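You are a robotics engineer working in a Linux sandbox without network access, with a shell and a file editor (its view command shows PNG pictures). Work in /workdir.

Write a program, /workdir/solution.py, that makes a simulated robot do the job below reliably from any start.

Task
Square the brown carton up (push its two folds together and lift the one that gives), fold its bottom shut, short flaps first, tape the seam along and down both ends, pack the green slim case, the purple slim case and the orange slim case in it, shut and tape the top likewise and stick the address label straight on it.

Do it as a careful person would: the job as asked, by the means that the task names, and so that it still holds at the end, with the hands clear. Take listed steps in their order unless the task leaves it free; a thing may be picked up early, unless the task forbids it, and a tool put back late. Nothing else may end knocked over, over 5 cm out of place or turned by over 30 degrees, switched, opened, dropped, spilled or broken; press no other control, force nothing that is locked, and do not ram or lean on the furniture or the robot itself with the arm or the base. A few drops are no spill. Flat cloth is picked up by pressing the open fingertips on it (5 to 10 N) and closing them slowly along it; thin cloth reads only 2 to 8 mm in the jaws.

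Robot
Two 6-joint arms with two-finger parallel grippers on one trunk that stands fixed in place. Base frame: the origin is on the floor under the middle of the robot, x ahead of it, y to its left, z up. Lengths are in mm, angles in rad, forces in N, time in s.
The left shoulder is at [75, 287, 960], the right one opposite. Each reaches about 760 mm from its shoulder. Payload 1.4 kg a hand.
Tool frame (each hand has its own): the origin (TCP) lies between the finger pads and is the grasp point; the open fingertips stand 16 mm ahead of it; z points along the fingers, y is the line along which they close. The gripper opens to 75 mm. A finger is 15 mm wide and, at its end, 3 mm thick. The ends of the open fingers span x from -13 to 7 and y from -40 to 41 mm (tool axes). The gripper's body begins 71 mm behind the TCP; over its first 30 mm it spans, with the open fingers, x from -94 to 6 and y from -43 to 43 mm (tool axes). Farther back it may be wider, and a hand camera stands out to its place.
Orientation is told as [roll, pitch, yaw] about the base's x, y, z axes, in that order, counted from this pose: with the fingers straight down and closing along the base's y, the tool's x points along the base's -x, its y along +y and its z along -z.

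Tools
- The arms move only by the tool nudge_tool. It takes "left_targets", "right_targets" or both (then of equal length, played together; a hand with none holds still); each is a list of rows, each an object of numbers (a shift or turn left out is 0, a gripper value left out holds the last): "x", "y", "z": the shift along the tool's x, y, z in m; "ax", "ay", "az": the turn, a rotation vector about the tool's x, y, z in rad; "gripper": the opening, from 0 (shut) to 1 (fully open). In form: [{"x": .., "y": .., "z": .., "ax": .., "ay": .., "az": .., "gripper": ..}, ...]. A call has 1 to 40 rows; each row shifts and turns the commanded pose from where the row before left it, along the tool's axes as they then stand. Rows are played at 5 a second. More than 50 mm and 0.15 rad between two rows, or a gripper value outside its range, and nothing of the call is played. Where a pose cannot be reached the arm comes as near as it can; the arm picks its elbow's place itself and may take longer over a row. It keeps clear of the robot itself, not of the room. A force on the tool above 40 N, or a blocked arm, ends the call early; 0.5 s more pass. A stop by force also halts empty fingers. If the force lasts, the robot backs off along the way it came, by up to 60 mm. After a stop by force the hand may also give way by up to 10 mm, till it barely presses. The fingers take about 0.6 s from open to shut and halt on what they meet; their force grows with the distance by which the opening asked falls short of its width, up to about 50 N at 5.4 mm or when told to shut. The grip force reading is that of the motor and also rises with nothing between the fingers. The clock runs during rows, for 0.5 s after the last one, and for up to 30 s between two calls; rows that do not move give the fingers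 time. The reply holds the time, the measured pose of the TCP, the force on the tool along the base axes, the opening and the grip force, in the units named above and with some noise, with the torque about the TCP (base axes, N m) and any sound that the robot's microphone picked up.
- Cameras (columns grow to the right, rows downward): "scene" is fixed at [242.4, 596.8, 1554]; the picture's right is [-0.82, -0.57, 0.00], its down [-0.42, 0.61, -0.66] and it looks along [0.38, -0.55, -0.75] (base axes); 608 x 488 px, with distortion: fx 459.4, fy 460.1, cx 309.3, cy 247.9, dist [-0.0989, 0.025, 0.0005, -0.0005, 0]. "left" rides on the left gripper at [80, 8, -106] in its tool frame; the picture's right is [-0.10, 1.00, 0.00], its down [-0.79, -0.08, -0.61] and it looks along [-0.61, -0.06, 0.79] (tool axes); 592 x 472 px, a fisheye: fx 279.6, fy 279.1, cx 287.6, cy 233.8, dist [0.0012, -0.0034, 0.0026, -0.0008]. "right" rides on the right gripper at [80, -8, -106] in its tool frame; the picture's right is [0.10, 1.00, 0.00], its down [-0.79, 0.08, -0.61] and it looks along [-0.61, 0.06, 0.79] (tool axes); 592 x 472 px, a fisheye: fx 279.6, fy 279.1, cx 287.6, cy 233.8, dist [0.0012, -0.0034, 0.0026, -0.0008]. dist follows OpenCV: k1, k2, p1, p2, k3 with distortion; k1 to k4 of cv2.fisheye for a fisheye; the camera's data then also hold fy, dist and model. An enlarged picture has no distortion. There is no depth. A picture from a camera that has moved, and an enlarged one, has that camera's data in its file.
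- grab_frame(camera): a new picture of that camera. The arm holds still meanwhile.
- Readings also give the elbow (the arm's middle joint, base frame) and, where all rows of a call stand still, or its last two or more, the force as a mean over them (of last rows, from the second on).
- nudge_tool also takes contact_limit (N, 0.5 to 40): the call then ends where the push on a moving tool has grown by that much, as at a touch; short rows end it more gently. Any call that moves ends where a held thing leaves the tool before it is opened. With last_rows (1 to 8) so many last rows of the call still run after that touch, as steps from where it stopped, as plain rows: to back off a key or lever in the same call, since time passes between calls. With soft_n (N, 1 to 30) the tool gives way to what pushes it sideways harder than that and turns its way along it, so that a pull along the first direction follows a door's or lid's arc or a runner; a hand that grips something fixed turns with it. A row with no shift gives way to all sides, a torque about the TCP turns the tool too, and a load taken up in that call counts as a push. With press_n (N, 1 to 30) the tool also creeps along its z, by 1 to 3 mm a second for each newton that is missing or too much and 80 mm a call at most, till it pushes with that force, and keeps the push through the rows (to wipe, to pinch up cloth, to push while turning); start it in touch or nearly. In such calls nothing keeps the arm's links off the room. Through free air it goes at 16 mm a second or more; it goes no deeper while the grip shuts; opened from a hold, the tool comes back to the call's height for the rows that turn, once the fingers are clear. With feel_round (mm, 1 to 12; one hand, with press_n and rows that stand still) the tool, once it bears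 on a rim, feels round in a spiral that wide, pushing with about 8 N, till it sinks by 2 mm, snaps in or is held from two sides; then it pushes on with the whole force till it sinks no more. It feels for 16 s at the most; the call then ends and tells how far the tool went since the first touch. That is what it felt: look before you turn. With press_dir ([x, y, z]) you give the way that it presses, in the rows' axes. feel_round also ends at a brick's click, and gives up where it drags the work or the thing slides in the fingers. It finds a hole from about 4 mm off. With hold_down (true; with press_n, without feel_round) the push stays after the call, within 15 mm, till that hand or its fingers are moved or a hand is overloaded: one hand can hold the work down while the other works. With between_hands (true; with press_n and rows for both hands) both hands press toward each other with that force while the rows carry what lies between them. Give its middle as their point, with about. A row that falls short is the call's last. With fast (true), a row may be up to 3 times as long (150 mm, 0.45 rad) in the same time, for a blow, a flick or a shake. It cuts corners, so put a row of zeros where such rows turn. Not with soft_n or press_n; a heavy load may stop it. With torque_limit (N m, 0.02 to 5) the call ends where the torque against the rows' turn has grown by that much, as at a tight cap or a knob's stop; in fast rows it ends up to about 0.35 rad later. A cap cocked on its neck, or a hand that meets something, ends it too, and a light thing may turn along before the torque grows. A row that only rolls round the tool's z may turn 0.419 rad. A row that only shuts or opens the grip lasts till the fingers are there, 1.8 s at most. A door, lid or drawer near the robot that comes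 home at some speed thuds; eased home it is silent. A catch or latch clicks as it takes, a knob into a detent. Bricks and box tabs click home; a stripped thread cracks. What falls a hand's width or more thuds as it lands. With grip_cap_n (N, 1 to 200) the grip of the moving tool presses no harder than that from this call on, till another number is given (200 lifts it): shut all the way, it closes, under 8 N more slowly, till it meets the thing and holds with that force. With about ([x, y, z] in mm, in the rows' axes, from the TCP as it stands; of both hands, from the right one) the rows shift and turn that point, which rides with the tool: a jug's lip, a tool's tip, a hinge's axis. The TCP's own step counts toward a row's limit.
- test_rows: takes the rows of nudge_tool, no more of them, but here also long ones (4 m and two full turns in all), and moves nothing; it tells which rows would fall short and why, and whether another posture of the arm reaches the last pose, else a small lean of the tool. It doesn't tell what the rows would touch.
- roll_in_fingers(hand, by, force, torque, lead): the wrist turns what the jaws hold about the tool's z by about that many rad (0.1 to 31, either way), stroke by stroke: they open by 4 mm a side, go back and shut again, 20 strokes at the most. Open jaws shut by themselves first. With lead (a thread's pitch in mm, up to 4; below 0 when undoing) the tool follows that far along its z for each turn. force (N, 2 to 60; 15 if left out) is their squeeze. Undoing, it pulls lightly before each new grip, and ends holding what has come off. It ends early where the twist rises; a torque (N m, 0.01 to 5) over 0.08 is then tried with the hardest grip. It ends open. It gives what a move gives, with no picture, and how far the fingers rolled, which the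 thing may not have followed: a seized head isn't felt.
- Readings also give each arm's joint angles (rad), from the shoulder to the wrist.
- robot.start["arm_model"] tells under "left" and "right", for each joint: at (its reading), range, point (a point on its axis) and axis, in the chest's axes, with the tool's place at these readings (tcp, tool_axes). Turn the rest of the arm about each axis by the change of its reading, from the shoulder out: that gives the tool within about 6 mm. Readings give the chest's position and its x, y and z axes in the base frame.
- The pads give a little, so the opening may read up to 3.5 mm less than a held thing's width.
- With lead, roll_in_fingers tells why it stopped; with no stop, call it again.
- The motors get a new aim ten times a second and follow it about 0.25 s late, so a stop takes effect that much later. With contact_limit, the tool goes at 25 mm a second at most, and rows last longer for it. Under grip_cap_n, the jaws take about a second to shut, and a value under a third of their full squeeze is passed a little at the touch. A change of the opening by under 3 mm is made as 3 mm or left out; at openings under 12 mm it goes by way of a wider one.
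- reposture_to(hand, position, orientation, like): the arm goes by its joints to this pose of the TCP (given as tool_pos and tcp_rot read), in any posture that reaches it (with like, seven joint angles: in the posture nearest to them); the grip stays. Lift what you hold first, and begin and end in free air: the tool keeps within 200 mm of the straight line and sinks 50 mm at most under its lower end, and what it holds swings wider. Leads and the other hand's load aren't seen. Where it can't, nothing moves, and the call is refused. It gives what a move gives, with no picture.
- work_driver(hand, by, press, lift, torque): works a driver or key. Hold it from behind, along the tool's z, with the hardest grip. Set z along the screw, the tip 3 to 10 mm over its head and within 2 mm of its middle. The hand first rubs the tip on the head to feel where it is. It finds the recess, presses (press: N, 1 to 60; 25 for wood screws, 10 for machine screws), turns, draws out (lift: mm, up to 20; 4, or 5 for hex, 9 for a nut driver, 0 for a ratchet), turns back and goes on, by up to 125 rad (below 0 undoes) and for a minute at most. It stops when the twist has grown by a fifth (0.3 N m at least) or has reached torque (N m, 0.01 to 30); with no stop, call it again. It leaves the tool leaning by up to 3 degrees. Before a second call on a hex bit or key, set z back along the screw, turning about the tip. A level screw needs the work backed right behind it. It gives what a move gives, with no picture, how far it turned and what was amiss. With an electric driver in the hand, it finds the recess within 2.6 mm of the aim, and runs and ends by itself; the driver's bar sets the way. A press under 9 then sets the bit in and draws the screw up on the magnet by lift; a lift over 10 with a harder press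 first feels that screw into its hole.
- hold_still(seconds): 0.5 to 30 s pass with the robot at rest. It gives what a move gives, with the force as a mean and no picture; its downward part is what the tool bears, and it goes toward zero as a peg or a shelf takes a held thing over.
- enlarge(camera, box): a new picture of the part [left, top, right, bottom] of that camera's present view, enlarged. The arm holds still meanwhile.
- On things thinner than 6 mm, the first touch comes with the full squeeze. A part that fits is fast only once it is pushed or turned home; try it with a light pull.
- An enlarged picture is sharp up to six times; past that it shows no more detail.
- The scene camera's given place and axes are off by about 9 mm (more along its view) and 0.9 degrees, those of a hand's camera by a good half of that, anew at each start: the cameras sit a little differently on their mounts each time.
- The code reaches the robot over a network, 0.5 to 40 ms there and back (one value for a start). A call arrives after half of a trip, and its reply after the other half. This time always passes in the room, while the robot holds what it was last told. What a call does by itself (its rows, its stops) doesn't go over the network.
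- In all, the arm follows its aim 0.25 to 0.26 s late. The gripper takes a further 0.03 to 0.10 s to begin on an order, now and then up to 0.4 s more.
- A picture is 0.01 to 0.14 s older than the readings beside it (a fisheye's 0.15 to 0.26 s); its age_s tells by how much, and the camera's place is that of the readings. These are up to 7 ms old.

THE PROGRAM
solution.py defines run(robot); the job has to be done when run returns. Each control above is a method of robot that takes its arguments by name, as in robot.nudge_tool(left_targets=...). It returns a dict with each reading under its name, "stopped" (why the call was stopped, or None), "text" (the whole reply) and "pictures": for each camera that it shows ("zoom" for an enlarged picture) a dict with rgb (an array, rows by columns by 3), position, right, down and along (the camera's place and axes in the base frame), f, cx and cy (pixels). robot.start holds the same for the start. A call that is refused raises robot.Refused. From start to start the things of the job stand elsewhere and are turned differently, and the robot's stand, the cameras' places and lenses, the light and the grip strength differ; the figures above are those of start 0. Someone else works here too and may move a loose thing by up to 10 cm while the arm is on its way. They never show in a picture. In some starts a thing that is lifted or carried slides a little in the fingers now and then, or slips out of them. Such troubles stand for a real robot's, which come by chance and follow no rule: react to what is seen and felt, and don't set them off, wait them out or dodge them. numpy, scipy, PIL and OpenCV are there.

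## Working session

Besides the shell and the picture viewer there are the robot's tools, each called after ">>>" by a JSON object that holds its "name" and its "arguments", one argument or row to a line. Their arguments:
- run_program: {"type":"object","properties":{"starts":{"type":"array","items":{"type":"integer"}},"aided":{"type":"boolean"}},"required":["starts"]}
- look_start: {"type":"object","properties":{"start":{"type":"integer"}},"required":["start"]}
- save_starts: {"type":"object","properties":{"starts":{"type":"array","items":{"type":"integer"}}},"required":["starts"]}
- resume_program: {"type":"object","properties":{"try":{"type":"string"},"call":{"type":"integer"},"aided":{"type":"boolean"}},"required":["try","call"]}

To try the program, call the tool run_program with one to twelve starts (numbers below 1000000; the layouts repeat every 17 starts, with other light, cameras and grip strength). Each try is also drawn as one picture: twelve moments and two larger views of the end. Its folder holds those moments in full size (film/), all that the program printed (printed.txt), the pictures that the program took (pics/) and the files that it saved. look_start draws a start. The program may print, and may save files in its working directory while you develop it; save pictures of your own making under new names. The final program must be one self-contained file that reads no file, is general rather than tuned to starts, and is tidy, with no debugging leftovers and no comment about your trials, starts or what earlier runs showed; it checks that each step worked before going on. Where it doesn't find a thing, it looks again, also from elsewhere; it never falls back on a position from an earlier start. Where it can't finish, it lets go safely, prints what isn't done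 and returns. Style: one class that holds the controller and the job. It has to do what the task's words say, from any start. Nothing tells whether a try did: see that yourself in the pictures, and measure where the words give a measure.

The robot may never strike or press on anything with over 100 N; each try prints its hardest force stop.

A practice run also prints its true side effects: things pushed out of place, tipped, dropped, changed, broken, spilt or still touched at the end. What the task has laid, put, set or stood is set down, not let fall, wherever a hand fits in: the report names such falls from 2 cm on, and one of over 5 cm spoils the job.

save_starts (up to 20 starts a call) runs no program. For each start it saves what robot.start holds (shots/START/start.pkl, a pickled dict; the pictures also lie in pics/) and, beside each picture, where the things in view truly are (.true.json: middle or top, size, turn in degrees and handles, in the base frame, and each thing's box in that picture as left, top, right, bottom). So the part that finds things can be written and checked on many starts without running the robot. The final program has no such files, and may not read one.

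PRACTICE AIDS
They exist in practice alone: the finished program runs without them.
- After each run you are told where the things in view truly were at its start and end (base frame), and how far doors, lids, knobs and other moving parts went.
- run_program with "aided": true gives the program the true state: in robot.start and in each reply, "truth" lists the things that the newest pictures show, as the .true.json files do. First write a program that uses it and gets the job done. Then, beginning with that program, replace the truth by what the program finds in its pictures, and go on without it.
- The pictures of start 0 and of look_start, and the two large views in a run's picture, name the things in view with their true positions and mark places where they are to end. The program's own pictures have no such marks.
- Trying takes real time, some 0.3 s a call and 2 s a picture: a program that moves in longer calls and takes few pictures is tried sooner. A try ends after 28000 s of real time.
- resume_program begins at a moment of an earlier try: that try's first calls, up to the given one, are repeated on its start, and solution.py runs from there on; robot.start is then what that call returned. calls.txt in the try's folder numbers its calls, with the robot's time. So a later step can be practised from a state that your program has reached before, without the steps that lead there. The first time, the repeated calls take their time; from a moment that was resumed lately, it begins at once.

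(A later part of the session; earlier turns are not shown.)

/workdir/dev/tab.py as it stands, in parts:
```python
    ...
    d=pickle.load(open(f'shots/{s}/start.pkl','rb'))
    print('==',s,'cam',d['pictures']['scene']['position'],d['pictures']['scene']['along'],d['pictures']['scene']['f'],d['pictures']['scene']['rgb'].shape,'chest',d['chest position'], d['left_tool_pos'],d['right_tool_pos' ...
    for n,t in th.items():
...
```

View /workdir/dev/m0.png

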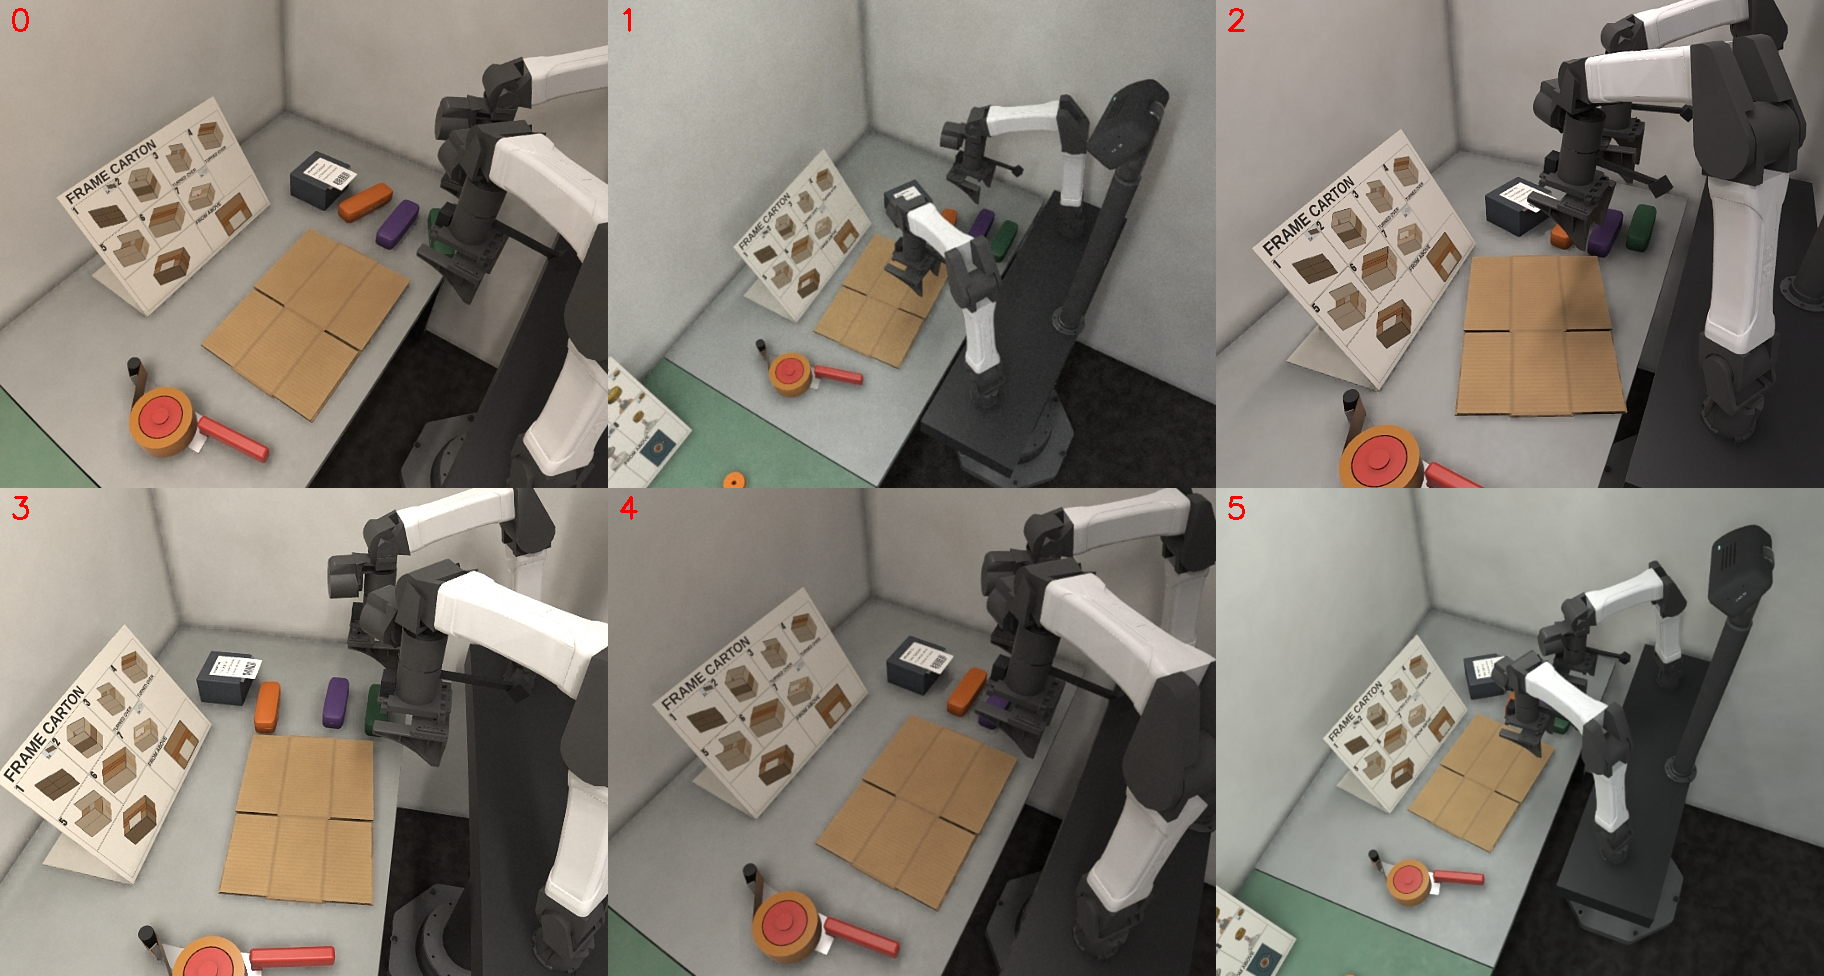

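View /workdir/dev/m1.png

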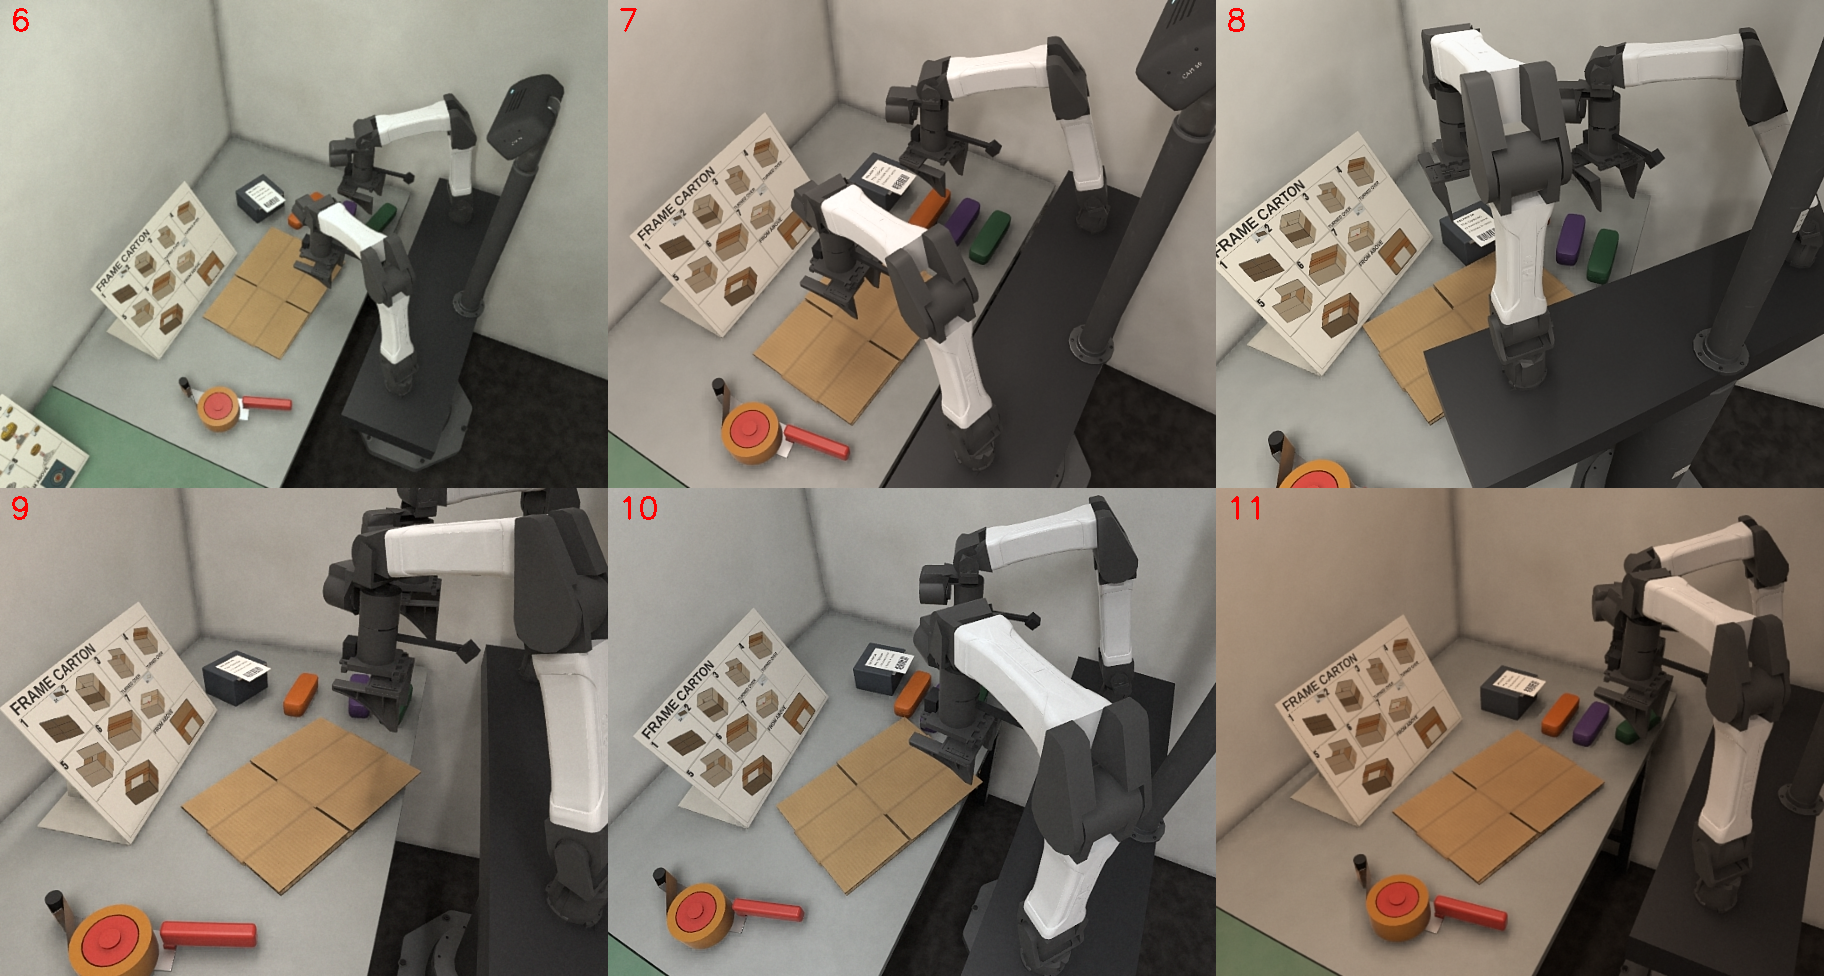

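View /workdir/dev/m2.png

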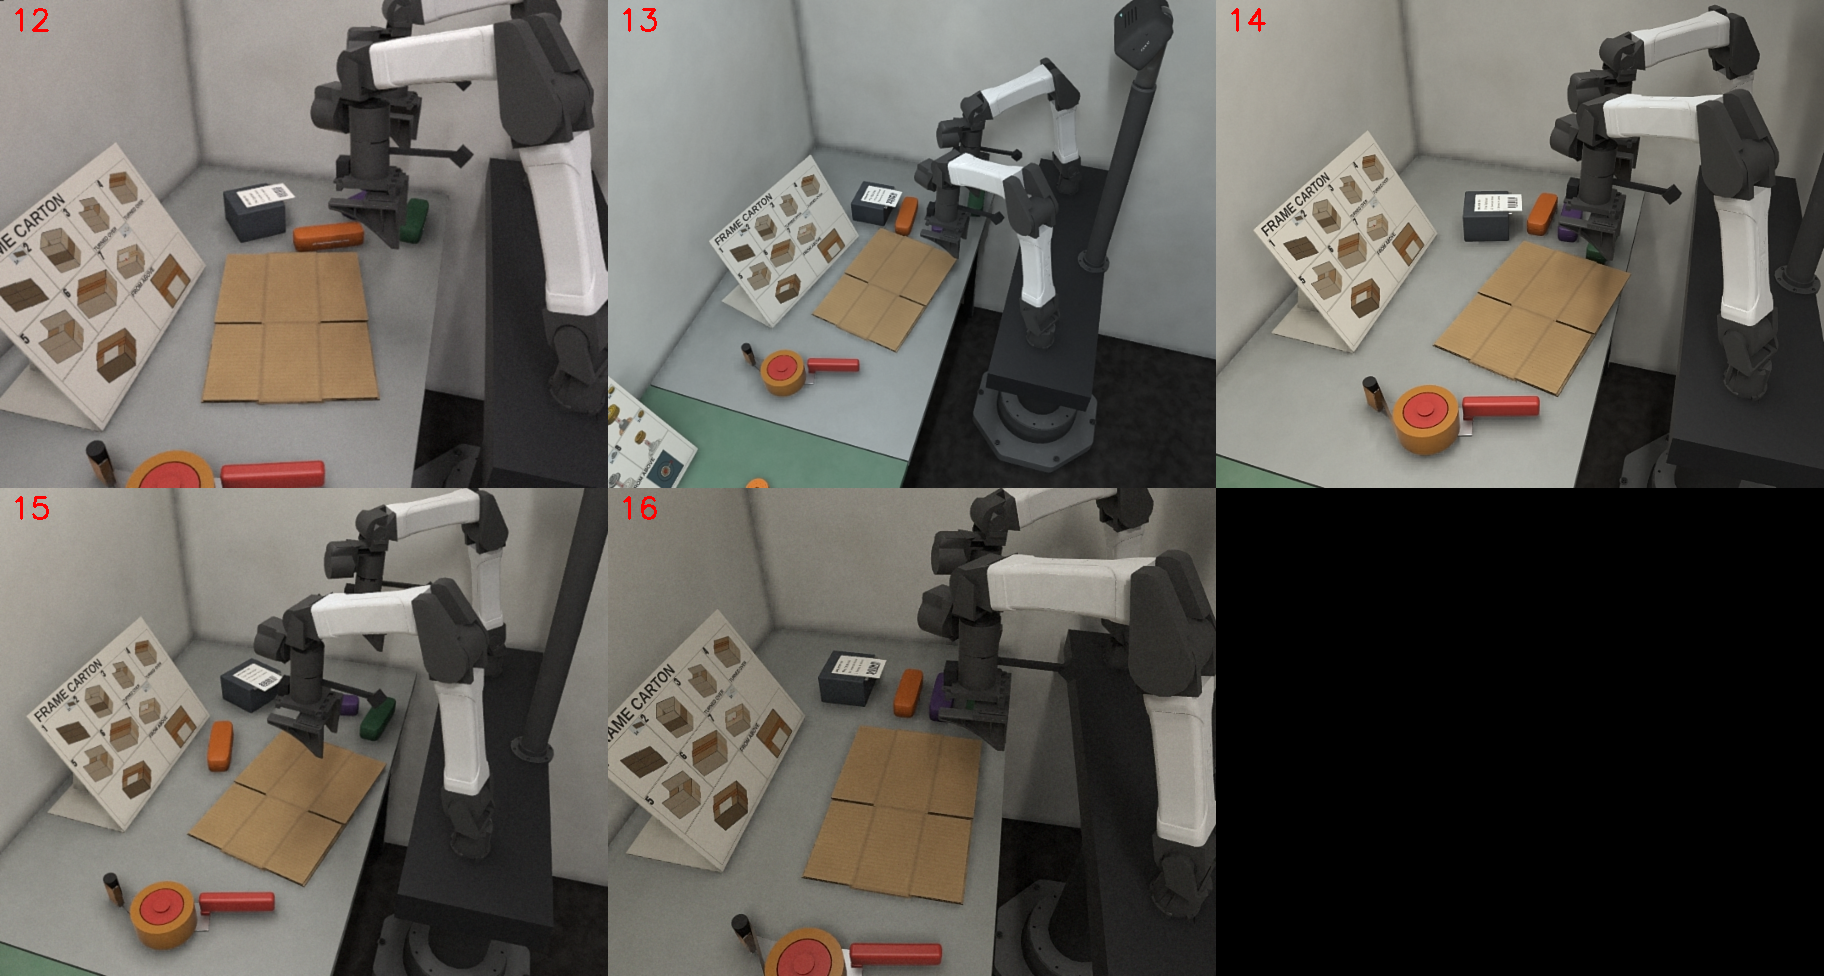

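```bash
cd /workdir; cat > solution.py <<'E'
import numpy as np, json
def run(robot):
    print([a for a in dir(robot) if not a.startswith('_')])
    print(json.dumps(robot.start.get('truth')))
    for box in ([50,90,280,320],[70,150,180,250],[140,100,250,200],[100,200,210,300],[170,160,280,260],[110,340,290,488],[115,345,215,460],[275,135,375,220],[190,220,420,430]):
        r=robot.enlarge(camera='scene',box=box)
        print(r['text'])
        print({k:(v if k!='rgb' else v.shape) for k,v in r['pictures']['zoom'].items()})
    print(json.dumps(r.get('truth')))
E
```

```text
(no output)
```

>>> {"name": "run_program", "arguments": {
  "starts": [0],
  "aided": true
}}

```text
start 0: the program ran to its end; ended at 0 s after 9 calls; force stops 0; side effects: none; picture: runs/003_start0/film.png
truly, at the start (base frame, mm): brown carton middle [535.0, 235.0, 742.0], turned -90.0 degrees; green slim case middle [399.0, -202.0, 759.0], turned -61.0 degrees; brown carton inside top [490.0, 235.0, 828.0], turned -90.0 degrees; purple slim case middle [501.0, -175.0, 759.0], turned -90.0 degrees; orange slim case middle [604.0, -195.0, 759.0], turned 71.0 degrees; address label middle [705.0, -180.0, 815.0], turned -90.0 degrees; brown carton back bottom flap middle [441.0, 65.0, 752.0], turned to 0.0 degrees (shut 90.0, open 0.0); brown carton right bottom flap middle [445.0, 40.0, 745.0], turned to -0.0 degrees (shut 90.0, open 0.0); brown carton front bottom flap middle [441.0, 235.0, 742.0], turned to 0.0 degrees (shut 90.0, open 0.0); brown carton left bottom flap middle [445.0, 260.0, 749.0], turned to 0.0 degrees (shut 90.0, open 0.0); brown carton back wall middle [535.0, 65.0, 752.0], turned to 178.0 degrees (shut 90.0, open 0.0); brown carton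 left wall middle [535.0, 260.0, 749.0], turned to 2.0 degrees (shut 90.0, open 0.0); brown carton back top flap middle [629.0, 65.0, 752.0], turned to 0.0 degrees (shut 90.0, open 0.0)
truly, at the end (base frame, mm): brown carton middle [535.0, 235.0, 742.0], turned -90.0 degrees; green slim case middle [399.0, -202.0, 759.0], turned -61.0 degrees; brown carton inside top [490.0, 235.0, 828.0], turned -90.0 degrees; purple slim case middle [501.0, -175.0, 759.0], turned -90.0 degrees; orange slim case middle [604.0, -195.0, 759.0], turned 71.0 degrees; address label middle [705.0, -180.0, 815.0], turned -90.0 degrees; brown carton back bottom flap middle [441.0, 65.0, 752.0], turned to 0.0 degrees (shut 90.0, open 0.0); brown carton right bottom flap middle [445.0, 40.0, 745.0], turned to -0.0 degrees (shut 90.0, open 0.0); brown carton front bottom flap middle [441.0, 235.0, 742.0], turned to 0.0 degrees (shut 90.0, open 0.0); brown carton left bottom flap middle [445.0, 260.0, 749.0], turned to 0.0 degrees (shut 90.0, open 0.0); brown carton back wall middle [535.0, 65.0, 752.0], turned to 178.0 degrees (shut 90.0, open 0.0); brown carton left wall middle [535.0, 260.0, 749.0], turned to 2.0 degrees (shut 90.0, open 0.0); brown carton back top flap middle [629.0, 65.0, 752.0], turned to 0.0 degrees (shut 90.0, open 0.0)
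truly, parts that move: brown carton back bottom flap turns from 90 (shut) to 0 (open) degrees: 0 at the start, 0 to 0 on the way, 0 at the end; brown carton right bottom flap turns from 90 (shut) to 0 (open) degrees: -0 at the start, -0 to -0 on the way, -0 at the end; brown carton front bottom flap turns from 90 (shut) to 0 (open) degrees: 0 at the start, 0 to 0 on the way, 0 at the end; brown carton left bottom flap turns from 90 (shut) to 0 (open) degrees: 0 at the start, 0 to 0 on the way, 0 at the end; brown carton back wall turns from 90 (shut) to 0 (open) degrees: 178 at the start, 178 to 178 on the way, 178 at the end; brown carton left wall turns from 90 (shut) to 0 (open) degrees: 2 at the start, 2 to 2 on the way, 2 at the end; brown carton back top flap turns from 90 (shut) to 0 (open) degrees: 0 at the start, 0 to 0 on the way, 0 at the end
678,  0.    ]), 'down': array([-0.4242,  0.6149, -0.6648]), 'along': array([ 0.3775, -0.5472, -0.747 ]), 'f': 1045.4, 'cx': 313.9, 'cy': 63.7, 'age_s': 0.026, 'rgb': (486, 608, 3)}
[{"name": "brown carton", "centre": [535.0, 235.0, 742.0], "size": [220.0, 101.0, 4.0], "yaw": -90.0, "tilt": 0, "foot_top_z": [740.0, 743.0]}, {"name": "green slim case", "centre": [399.0, -202.0, 759.0], "size": [154.0, 52.0, 38.0], "yaw": -61.0, "tilt": 0, "foot_top_z": [740.0, 778.0]}, {"name": "brown carton inside", "top": [490.0, 235.0, 828.0], "size": [208.0, 158.0], "yaw": -90.0}, {"name": "purple slim case", "centre": [501.0, -175.0, 759.0], "size": [154.0, 52.0, 38.0], "yaw": -90.0, "tilt": 0, "foot_top_z": [740.0, 778.0]}, {"name": "orange slim case", "centre": [604.0, -195.0, 759.0], "size": [154.0, 52.0, 38.0], "yaw": 71.0, "tilt": 0, "foot_top_z": [740.0, 778.0]}, {"name": "address label", "centre": [705.0, -180.0, 815.0], "size":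 [76.0, 114.0, 0.0], "yaw": -90.0, "tilt": 0, "foot_top_z": [814.0, 816.0]}, {"name": "brown carton back bottom flap", "centre": [441.0, 65.0, 752.0], "handles": [[406.0, 29.0, 752.0]], "moves": "turns", "axis": [0.0, -1.0, 0.0], "pivot": [484.0, 65.0, 752.0], "now": 0.0, "shut_open": [90.0, 0.0]}, {"name": "brown carton right bottom flap", "centre": [445.0, 40.0, 745.0], "handles": [[410.0, 67.0, 744.0]], "moves": "turns", "axis": [0.0, 1.0, -0.03], "pivot": [488.0, 40.0, 745.0], "now": -0.0, "shut_open": [90.0, 0.0]}, {"name": "brown carton front bottom flap", "centre": [441.0, 235.0, 742.0], "handles": [[406.0, 271.0, 742.0]], "moves": "turns", "axis": [0.0, 1.0, 0.0], "pivot": [484.0, 235.0, 742.0], "now": 0.0, "shut_open": [90.0, 0.0]}, {"name": "brown carton left bottom flap", "centre": [445.0, 260.0, 749.0], "handles": [[410.0, 233.0, 750.0]], "moves": "turns", "axis": [0.0, -1.0, 0.03], "pivot": [488.0, 260.0, 749.0], "now": 0.0, "shut_open": [90.0, 0.0]}, {"name": "brown carton back wall", "centre": [535.0, 65.0, 752.0], "moves": "turns", "axis": [-1.0, 0.0, 0.0], "pivot": [535.0, -45.0, 750.0], "now": 178.0, "shut_open": [90.0, 0.0]}, {"name": "brown carton left wall", "centre": [535.0, 260.0, 749.0], "moves": "turns", "axis": [-1.0, 0.0, 0.0], "pivot": [535.0, 175.0, 750.0], "now": 2.0, "shut_open": [90.0, 0.0]}, {"name": "brown carton back top flap", "centre": [629.0, 65.0, 752.0], "handles": [[664.0, 65.0, 752.0]], "moves": "turns", "axis": [0.0, 1.0, 0.0], "pivot": [586.0, 65.0, 752.0], "now": 0.0, "shut_open": [90.0, 0.0]}]
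```

```bash
cd /workdir; ls runs/003_start0 runs/003_start0/*/; head -c 1500 runs/003_start0/printed.txt | head -1; cat runs/003_start0/calls.txt; cat > dev/mont.py <<'E'
import sys,cv2,numpy as np
out=sys.argv[1]; cols=int(sys.argv[2]); w=int(sys.argv[3]); fs=sys.argv[4:]
ims=[]
h=int(w*0.8)
for f in fs:
    im=cv2.imread(f); s=min(w/im.shape[1],h/im.shape[0]); im=cv2.resize(im,None,fx=s,fy=s,interpolation=cv2.INTER_AREA if s<1 else cv2.INTER_CUBIC)
    c=np.zeros((h,w,3),np.uint8); c[:im.shape[0],:im.shape[1]]=im[:h,:w]
    cv2.putText(c,f.split('/')[-1][:-4],(5,16),0,0.5,(0,255,255),1); ims.append(c)
while len(ims)%cols: ims.append(ims[0]*0)
cv2.imwrite(out,np.vstack([np.hstack(ims[i:i+cols]) for i in range(0,len(ims),cols)]))
E
python3 dev/mont.py dev/a.png 3 608 runs/003_start0/pics/*zoom*.png
```

```text
runs/003_start0:
calls.txt
film
film.png
pics
printed.txt
solution.py

runs/003_start0/film/:
00_0s.png
01_0s.png
02_0s.png
03_0s.png
04_0s.png
05_0s.png
06_0s.png
07_0s.png
08_0s.png
09_0s.png
10_0s.png
11_0s.png

runs/003_start0/pics/:
000_left.json
000_left.png
000_right.json
000_right.png
000_scene.json
000_scene.png
001_zoom.json
001_zoom.png
002_zoom.json
002_zoom.png
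003_zoom.json
003_zoom.png
004_zoom.json
004_zoom.png
005_zoom.json
005_zoom.png
006_zoom.json
006_zoom.png
007_zoom.json
007_zoom.png
008_zoom.json
008_zoom.png
009_zoom.json
009_zoom.png
['Refused', 'start']
1 0.1 s enlarge
2 0.1 s enlarge
3 0.1 s enlarge
4 0.2 s enlarge
5 0.2 s enlarge
6 0.3 s enlarge
7 0.3 s enlarge
8 0.4 s enlarge
9 0.4 s enlarge
```

View /workdir/dev/a.png

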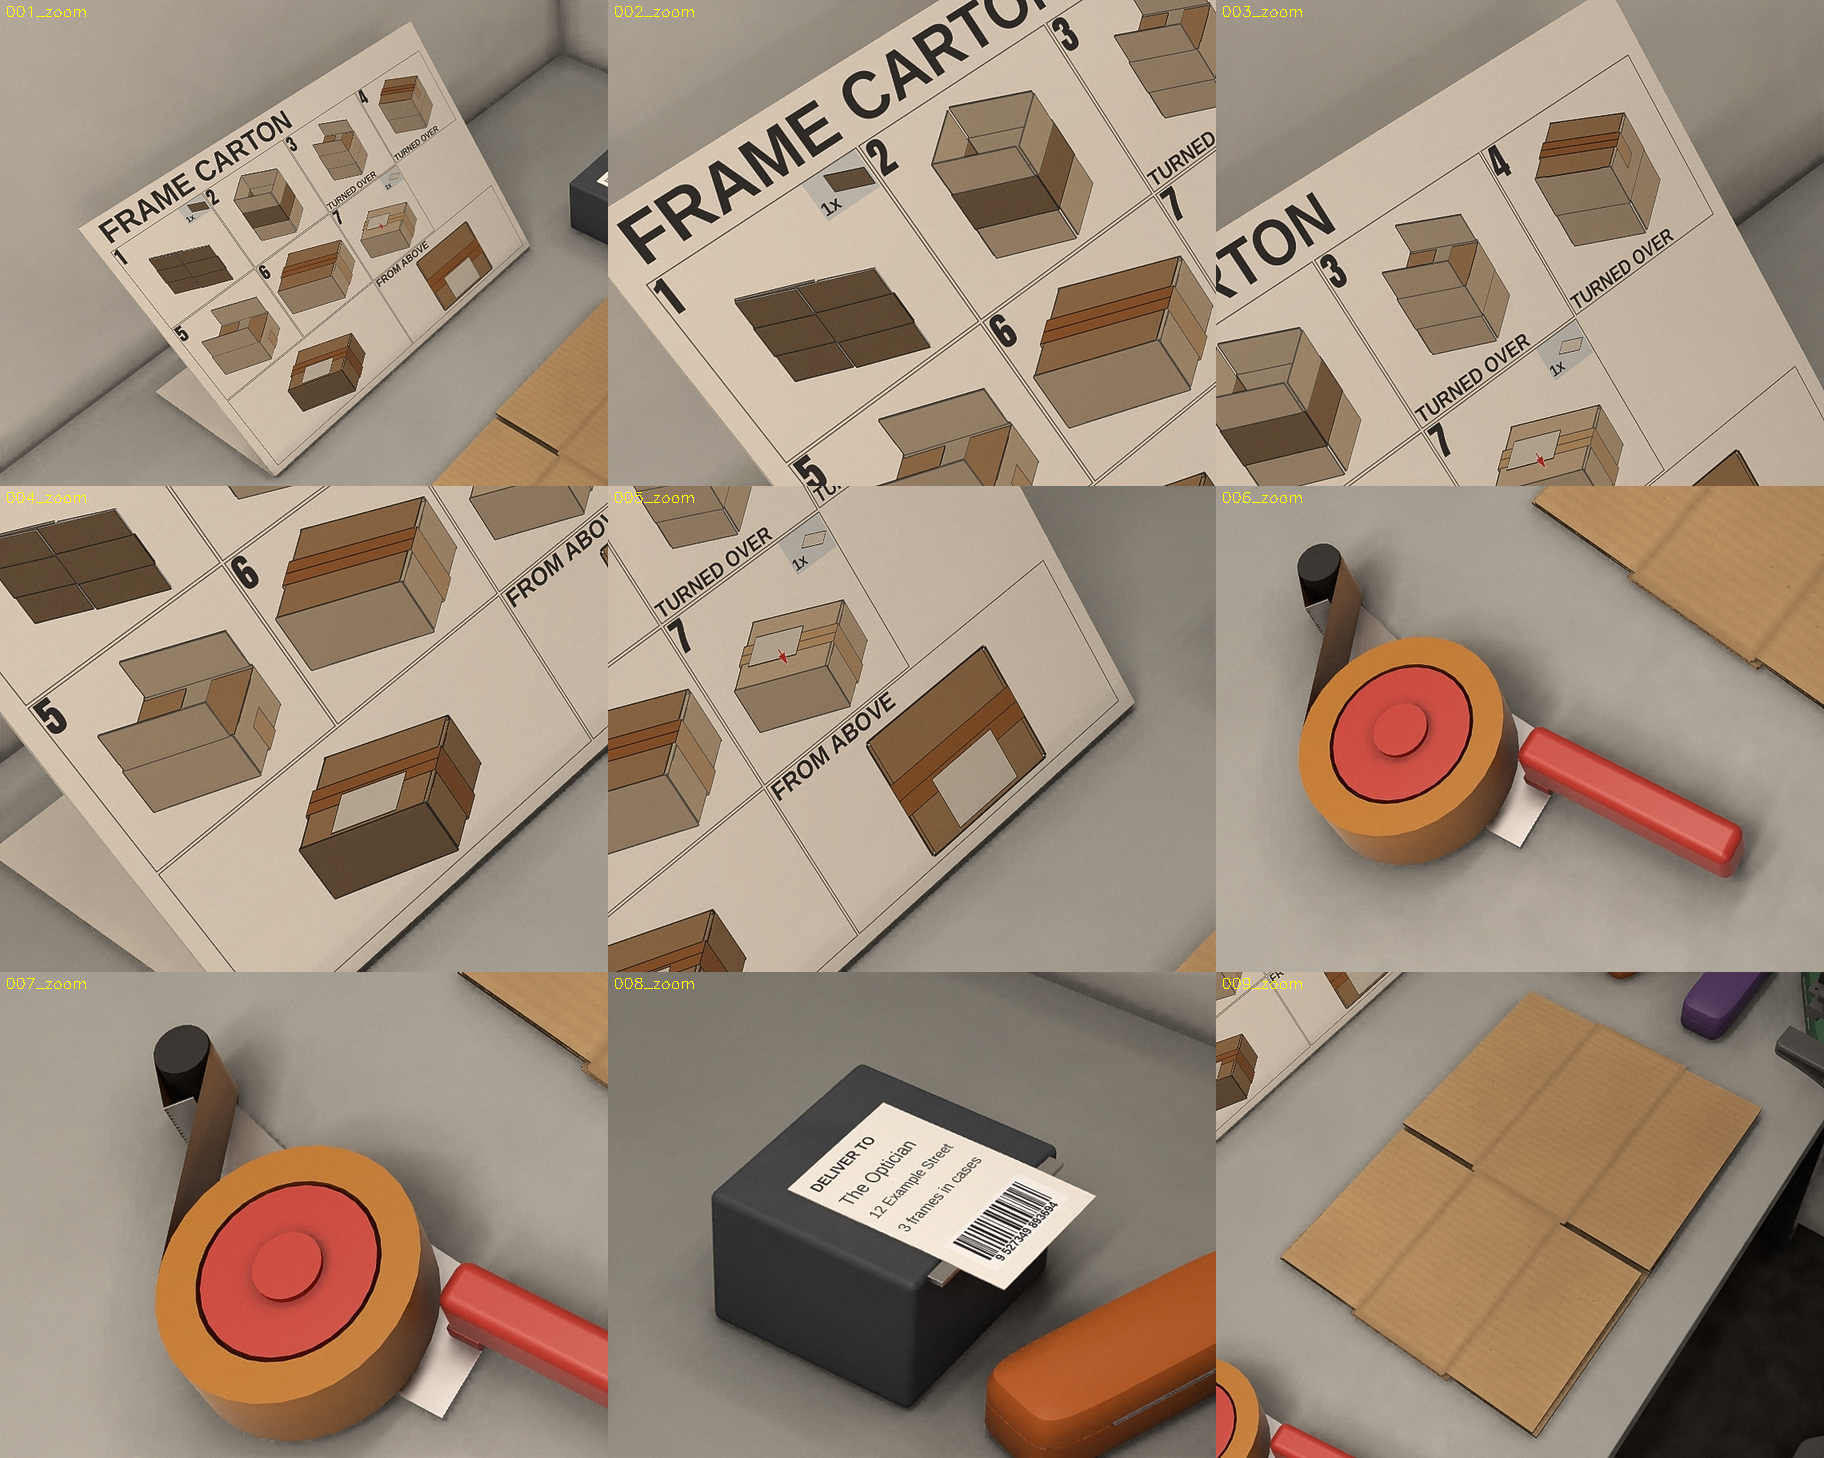

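```bash
cd /workdir; cat > dev/kin0.py <<'E'
import pickle,numpy as np
from scipy.spatial.transform import Rotation as Ro
np.set_printoptions(precision=4,suppress=True,linewidth=160)
for s in (0,1,8):
  d=pickle.load(open(f'shots/{s}/start.pkl','rb'))
  for h in('left','right'):
    m=d['arm_model'][h]
    P=np.array(m['point']);A=np.array(m['axis']);at=np.array(m['at']);t=np.array(m['tcp']);T=np.array(m['tool_axes']).T
    q=np.array([0,0,0,np.pi/2,np.pi/2,np.pi/2,0])
    for i in (6,5,4,3,1,0):
        R=Ro.from_rotvec(A[i]/np.linalg.norm(A[i])*(q[i]-at[i])).as_matrix()
        t=P[i]+R@(t-P[i]);T=R@T
        for j in range(i+1,7): P[j]=P[i]+R@(P[j]-P[i]);A[j]=R@A[j]
    print(s,h,'\n',np.c_[P,A],t,T.ravel())
E
python3 dev/kin0.py | head -36
cat > solution.py <<'E'
import numpy as np, json, os, sys
def run(robot):
    print(os.getcwd(), os.path.exists('/workdir/dev/kin0.py'), os.cpu_count(), sys.version)
    def show(r):
        print(r['clock'],r['stopped'],r['left_tool_pos'],r['left_tcp_rot'],r['left_force'],r['left_grip_width'], list(r['pictures']) if 'pictures' in r else None)
    show(robot.start)
    r=robot.nudge_tool(left_targets=[{'x':-0.04}]*3); show(r); print(r['text']); print(list(r))
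    for i in range(3):
        r=robot.nudge_tool(left_targets=[{'x':0.0}]*2); show(r)
    for i in range(4):
        r=robot.nudge_tool(left_targets=[{'y':0.002}]); show(r)
    for i in range(4):
        r=robot.nudge_tool(left_targets=[{'y':-0.002}]); show(r)
    for i in range(4):
        r=robot.nudge_tool(left_targets=[{'z':0.002}]); show(r)
    for i in range(4):
        r=robot.nudge_tool(left_targets=[{'z':-0.002}]); show(r)
    r=robot.nudge_tool(left_targets=[{'x':0.04}]*3); show(r)
    r=robot.test_rows(left_targets=[{'x':-0.6}]); print(r)
    r=robot.hold_still(seconds=1); print(r['text'])
    r=robot.grab_frame(camera='left'); print(r['text'])
    r=robot.reposture_to(hand='left',position=[400,400,950],orientation=[0,0,0]); print(r['text'])
    r=robot.nudge_tool(left_targets=[{'z':0.04}]*6, contact_limit=5); print(r['text'])
    r=robot.nudge_tool(left_targets=[{'z':0.0}]*3); print(r['text'])
    r=robot.nudge_tool(left_targets=[{'z':-0.02}]*3); print(r['text'])
E
```

```text
0 left 
 [[ 60.     300.     -40.9      0.       0.      -1.    ]
 [ 79.9649 299.952    0.      -0.0001   1.       0.    ]
 [ 79.9649 299.952    0.       0.       0.       0.    ]
 [ 79.98   299.9545 264.0173  -0.0001   1.      -0.    ]
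 [324.9794 300.0019 323.9796  -0.0001   1.      -0.    ]
 [364.5181 300.0545 250.0414   0.9999   0.0001  -0.0001]
 [325.0003 300.0377 214.6754   0.      -0.0001   1.    ]] [280.945  300.0661  83.6844] [-1.     -0.     -0.      0.      1.      0.0001  0.0001  0.     -1.    ]
0 right 
 [[  60.     -300.      -40.9       0.        0.        1.    ]
 [  79.997  -299.9899   -0.       -0.        1.        0.    ]
 [  79.997  -299.9899   -0.        0.        0.        0.    ]
 [  80.0244 -299.9421  264.0446   -0.        1.       -0.    ]
 [ 325.0356 -299.9277  324.032    -0.        1.       -0.    ]
 [ 364.5009 -299.9936  249.9754   -1.       -0.0001   -0.    ]
 [ 325.0302 -300.0029  214.7266    0.        0.       -1.    ]] [ 280.9976 -299.9786   83.6638] [-1.     -0.0001  0.     -0.0002  1.      0.      0.      0.     -1.    ]
1 left 
 [[ 60.     300.     -40.9      0.       0.      -1.    ]
 [ 79.9969 299.9305   0.      -0.0001   1.       0.    ]
 [ 79.9969 299.9305   0.       0.       0.       0.    ]
 [ 79.9585 299.9762 264.0194  -0.0001   1.      -0.    ]
 [324.9792 300.0201 324.0172  -0.0001   1.      -0.    ]
 [364.5306 300.0181 249.96     1.       0.0001  -0.0002]
 [325.008  300.0271 214.7137   0.0001  -0.       1.    ]] [280.9806 300.0167  83.6875] [-1.      0.     -0.0001 -0.0001  1.      0.      0.0001  0.     -1.    ]
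1 right 
 [[  60.     -300.      -40.9       0.        0.        1.    ]
 [  79.9612 -299.9934   -0.        0.        1.        0.    ]
 [  79.9612 -299.9934   -0.        0.        0.        0.    ]
 [  80.0472 -299.9515  264.0475    0.        1.        0.    ]
 [ 325.0516 -299.979   324.0471    0.        1.        0.    ]
 [ 364.5445 -300.0427  250.0023   -1.        0.        0.    ]
 [ 324.9832 -299.9675  214.7445   -0.       -0.       -1.0001]] [ 281.0657 -299.9687   83.678 ] [-1.      0.     -0.     -0.      1.     -0.     -0.     -0.0001 -1.0001]
8 left 
 [[ 60.     300.     -40.9      0.       0.      -1.    ]
 [ 80.0202 300.0116   0.      -0.       1.       0.    ]
 [ 80.0202 300.0116   0.       0.       0.       0.    ]
```

>>> {"name": "run_program", "arguments": {
  "starts": [0]
}}

```text
start 0: the program ran to its end; ended at 30 s after 28 calls; force stops 0; side effects: none; picture: runs/004_start0/film.png
truly, at the start (base frame, mm): brown carton middle [535.0, 235.0, 742.0], turned -90.0 degrees; green slim case middle [399.0, -202.0, 759.0], turned -61.0 degrees; brown carton inside top [490.0, 235.0, 828.0], turned -90.0 degrees; purple slim case middle [501.0, -175.0, 759.0], turned -90.0 degrees; orange slim case middle [604.0, -195.0, 759.0], turned 71.0 degrees; address label middle [705.0, -180.0, 815.0], turned -90.0 degrees; brown carton back bottom flap middle [441.0, 65.0, 752.0], turned to 0.0 degrees (shut 90.0, open 0.0); brown carton right bottom flap middle [445.0, 40.0, 745.0], turned to -0.0 degrees (shut 90.0, open 0.0); brown carton front bottom flap middle [441.0, 235.0, 742.0], turned to 0.0 degrees (shut 90.0, open 0.0); brown carton left bottom flap middle [445.0, 260.0, 749.0], turned to 0.0 degrees (shut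 90.0, open 0.0); brown carton back wall middle [535.0, 65.0, 752.0], turned to 178.0 degrees (shut 90.0, open 0.0); brown carton left wall middle [535.0, 260.0, 749.0], turned to 2.0 degrees (shut 90.0, open 0.0); brown carton back top flap middle [629.0, 65.0, 752.0], turned to 0.0 degrees (shut 90.0, open 0.0)
truly, at the end (base frame, mm): green slim case middle [399.0, -202.0, 759.0], turned -61.0 degrees; brown carton inside top [490.0, 235.0, 828.0], turned -90.0 degrees; purple slim case middle [501.0, -175.0, 759.0], turned -90.0 degrees; orange slim case middle [604.0, -195.0, 759.0], turned 71.0 degrees; address label middle [705.0, -180.0, 815.0], turned -90.0 degrees; brown carton left bottom flap middle [445.0, 260.0, 749.0], turned to 0.0 degrees (shut 90.0, open 0.0); brown carton front bottom flap middle [441.0, 235.0, 742.0], turned to 0.0 degrees (shut 90.0, open 0.0); brown carton left wall middle [535.0, 260.0, 749.0], turned to 2.0 degrees (shut 90.0, open 0.0); red tape gun middle [569.0, 484.0, 769.0], turned 10.0 degrees; brown carton left top flap middle [625.0, 260.0, 749.0], turned to 0.0 degrees (shut 90.0, open 0.0); brown carton front top flap middle [629.0, 235.0, 742.0], turned to 0.0 degrees (shut 90.0, open 0.0); brown carton right bottom flap middle [445.0, 40.0, 745.0], turned to -0.0 degrees (shut 90.0, open 0.0); brown carton back bottom flap middle [441.0, 65.0, 752.0], turned to 0.0 degrees (shut 90.0, open 0.0); brown carton back wall middle [535.0, 65.0, 752.0], turned to 178.0 degrees (shut 90.0, open 0.0); brown carton back top flap middle [629.0, 65.0, 752.0], turned to 0.0 degrees (shut 90.0, open 0.0)
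truly, parts that move: brown carton back bottom flap turns from 90 (shut) to 0 (open) degrees: 0 at the start, 0 to 0 on the way, 0 at the end; brown carton right bottom flap turns from 90 (shut) to 0 (open) degrees: -0 at the start, -0 to -0 on the way, -0 at the end; brown carton front bottom flap turns from 90 (shut) to 0 (open) degrees: 0 at the start, 0 to 0 on the way, 0 at the end; brown carton left bottom flap turns from 90 (shut) to 0 (open) degrees: 0 at the start, 0 to 0 on the way, 0 at the end; brown carton back wall turns from 90 (shut) to 0 (open) degrees: 178 at the start, 178 to 178 on the way, 178 at the end; brown carton left wall turns from 90 (shut) to 0 (open) degrees: 2 at the start, 2 to 2 on the way, 2 at the end; brown carton back top flap turns from 90 (shut) to 0 (open) degrees: 0 at the start, 0 to 0 on the way, 0 at the end; brown carton front top flap turns from 90 (shut) to 0 (open) degrees: 0 at the start, 0 to 0 on the way, 0 at the end
eft_tool_pos: [400.7, 403.8, 784.6]
left_tcp_rot: [0.007, -0.005, 0.018]
left_force: [0.6, 0.5, 1.6]
left_wrist_torque: [0.12, -0.1, 0.03]
left_grip_width: 75.0
left_grip_force: 0.0
left_joint angles: [-0.264, 0.684, 0.0, 1.712, 0.738, 1.576, -0.246]
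left_elbow: [241.1, 349.0, 1164.1]
right_tool_pos: [307.1, -125.5, 955.9]
right_tcp_rot: [0.016, 0.002, 0.016]
right_force: [0.1, -0.4, -0.5]
right_wrist_torque: [-0.02, 0.03, -0.07]
right_grip_width: 75.0
right_grip_force: 0.1
right_joint angles: [0.536, 0.255, 0.0, 1.632, 1.248, 1.557, 0.52]
right_elbow: [134.2, -256.0, 1215.2]
left joints allow a turn about the tool's z of: [1.745, -2.443]
chest position: [0.0, -0.1, 960.0]
chest axes: [[1.0, 0.0, 0.0], [0.0, 1.0, 0.0], [0.0, 0.0, 1.0]]
stopped in row 5 (left hand): the force on the tool changed by as much as was asked; the commanded pose now lies on the row's line, as far along as the tool got
clock: 29.2
left_tool_pos: [400.5, 403.8, 784.8]
left_tcp_rot: [0.007, -0.003, 0.018]
left_force: [0.0, 0.1, 0.2]
left_mean force: [-0.1, 0.1, 0.48]
left_wrist_torque: [0.08, -0.09, 0.03]
left_grip_width: 75.0
left_grip_force: 0.1
left_joint angles: [-0.264, 0.684, 0.0, 1.712, 0.74, 1.576, -0.246]
left_elbow: [241.0, 349.2, 1165.2]
right_tool_pos: [307.1, -125.5, 955.9]
right_tcp_rot: [0.016, 0.002, 0.016]
right_force: [-0.3, 0.4, 0.1]
right_mean force: [-0.08, -0.17, -0.08]
right_wrist_torque: [-0.02, 0.05, 0.0]
right_grip_width: 75.0
right_grip_force: 0.0
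right_joint angles: [0.536, 0.255, 0.0, 1.632, 1.248, 1.557, 0.52]
right_elbow: [134.2, -256.0, 1215.2]
left joints allow a turn about the tool's z of: [1.745, -2.443]
chest position: [0.0, -0.1, 960.0]
chest axes: [[1.0, 0.0, 0.0], [0.0, 1.0, 0.0], [0.0, 0.0, 1.0]]
clock: 30.4
left_tool_pos: [401.0, 403.5, 836.2]
left_tcp_rot: [0.007, -0.005, 0.018]
left_force: [0.4, -0.4, -2.5]
left_wrist_torque: [0.08, -0.06, -0.02]
left_grip_width: 75.0
left_grip_force: 0.1
left_joint angles: [-0.262, 0.59, 0.0, 1.641, 0.904, 1.576, -0.244]
left_elbow: [220.9, 343.1, 1179.0]
right_tool_pos: [307.1, -125.5, 955.9]
right_tcp_rot: [0.016, 0.002, 0.016]
right_force: [-0.4, 0.4, -0.3]
right_wrist_torque: [-0.02, -0.04, 0.02]
right_grip_width: 75.0
right_grip_force: 0.1
right_joint angles: [0.536, 0.255, 0.0, 1.632, 1.248, 1.557, 0.52]
right_elbow: [134.2, -256.0, 1215.2]
left joints allow a turn about the tool's z of: [1.745, -2.443]
chest position: [0.0, -0.1, 960.0]
chest axes: [[1.0, 0.0, 0.0], [0.0, 1.0, 0.0], [0.0, 0.0, 1.0]]
```

```bash
cd /workdir; grep -v '^right_\|^chest\|^left_joint\|elbow\|^left_grip' runs/004_start0/printed.txt | cut -c1-900 | head -64
```

```text
/workdir/runs/004_start0 True 2 3.13.15 (main, Aug  5 2026, 12:25:43) [GCC 15.3.0]
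0.0 None [258.6, 79.0, 987.2] [-0.012, 0.007, -0.014] [-1.4, -0.2, -0.2] 75.0 ['scene', 'right', 'left']
1.2 None [381.2, 75.1, 986.2] [-0.03, -0.028, 0.007] [-5.5, 3.7, -3.5] 75.0 []
clock: 1.2
left_tool_pos: [381.2, 75.1, 986.2]
left_tcp_rot: [-0.03, -0.028, 0.007]
left_force: [-5.5, 3.7, -3.5]
left_wrist_torque: [-0.05, -0.01, 0.03]
left joints allow a turn about the tool's z of: [0.0, -1.571]
2.1 None [376.2, 79.4, 987.5] [-0.017, -0.005, -0.003] [-7.0, 4.2, -3.5] 75.0 []
3.0 None [376.3, 79.4, 987.5] [-0.017, -0.005, -0.003] [-7.2, 5.1, -3.8] 75.0 []
4.0 None [376.3, 79.3, 987.6] [-0.017, -0.005, -0.003] [-6.7, 4.2, -3.1] 75.0 []
4.7 None [376.6, 79.6, 987.6] [-0.018, -0.007, -0.005] [-5.1, 3.0, -2.7] 75.0 []
5.5 None [376.8, 79.9, 987.6] [-0.017, -0.007, -0.009] [-4.6, 1.2, -1.7] 75.0 []
6.2 None [377.9, 81.2, 987.5] [-0.017, -0.007, -0.01] [-1.5, -0.1, -0.4] 75.0 []
7.0 None [378.7, 82.7, 987.6] [-0.017, -0.009, -0.01] [1.0, -2.3, 1.2] 75.0 []
7.7 None [378.7, 82.8, 987.5] [-0.017, -0.007, -0.01] [-1.3, 0.1, -0.9] 75.0 []
8.4 None [378.3, 82.4, 987.5] [-0.018, -0.007, -0.012] [-3.0, 1.5, -1.3] 75.0 []
9.2 None [377.6, 81.5, 987.5] [-0.017, -0.007, -0.014] [-5.1, 3.3, -2.8] 75.0 []
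9.9 None [377.4, 81.2, 987.5] [-0.017, -0.007, -0.016] [-7.5, 4.4, -3.6] 75.0 []
10.7 None [377.6, 81.0, 987.5] [-0.017, -0.007, -0.016] [-4.5, 3.6, -2.7] 75.0 []
11.4 None [377.8, 80.8, 987.2] [-0.017, -0.009, -0.016] [-4.4, 4.0, -1.4] 75.0 []
12.1 None [377.9, 80.7, 987.2] [-0.019, -0.009, -0.016] [-1.9, 2.4, 1.1] 75.0 []
12.9 None [378.2, 80.4, 987.0] [-0.019, -0.009, -0.016] [-0.7, 0.9, 1.9] 75.0 []
13.6 None [378.2, 80.4, 987.0] [-0.019, -0.011, -0.016] [-1.8, 1.4, 1.0] 75.0 []
14.4 None [378.1, 80.5, 987.0] [-0.019, -0.009, -0.016] [-4.2, 3.6, -1.8] 75.0 []
15.1 None [377.9, 80.5, 987.1] [-0.019, -0.009, -0.016] [-5.1, 4.1, -2.0] 75.0 []
15.8 None [377.5, 80.8, 987.2] [-0.017, -0.007, -0.015] [-6.0, 4.4, -4.3] 75.0 []
17.0 None [258.1, 82.4, 988.6] [0.005, 0.028, -0.037] [3.7, -2.8, 2.5] 75.0 []
{'stopped': None, 'text': 'left hand would fall short: row 1 (row 1: joint 4 at its end (1 is at the shoulder); short by 481.0 mm and 0.0 rad; no clear posture reaches the last pose from here)', 'left hand would fall short': 'row 1 (row 1: joint 4 at its end (1 is at the shoulder); short by 481.0 mm and 0.0 rad; no clear posture reaches the last pose from here)', 'pictures': {}}
clock: 18.5
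left_tool_pos: [260.3, 79.0, 986.9]
left_tcp_rot: [-0.003, 0.018, -0.023]
left_force: [4.0, -2.2, 1.8]
left_mean force: [3.53, -2.76, 2.02]
left_wrist_torque: [0.04, 0.07, -0.05]
taken
clock: 20.0
left_tool_pos: [394.7, 400.0, 951.8]
left_tcp_rot: [0.002, -0.002, 0.052]
left_force: [-7.5, -0.9, -1.9]
left_wrist_torque: [0.02, -0.01, 0.05]
clock: 28.1
left_tool_pos: [400.7, 403.8, 784.6]
left_tcp_rot: [0.007, -0.005, 0.018]
left_force: [0.6, 0.5, 1.6]
left_wrist_torque: [0.12, -0.1, 0.03]
left joints allow a turn about the tool's z of: [1.745, -2.443]
stopped in row 5 (left hand): the force on the tool changed by as much as was asked; the commanded pose now lies on the row's line, as far along as the tool got
clock: 29.2
left_tool_pos: [400.5, 403.8, 784.8]
left_tcp_rot: [0.007, -0.003, 0.018]
left_force: [0.0, 0.1, 0.2]
left_mean force: [-0.1, 0.1, 0.48]
left_wrist_torque: [0.08, -0.09, 0.03]
left joints allow a turn about the tool's z of: [1.745, -2.443]
clock: 30.4
left_tool_pos: [401.0, 403.5, 836.2]
left_tcp_rot: [0.007, -0.005, 0.018]
left_force: [0.4, -0.4, -2.5]
left_wrist_torque: [0.08, -0.06, -0.02]
left joints allow a turn about the tool's z of: [1.745, -2.443]
```

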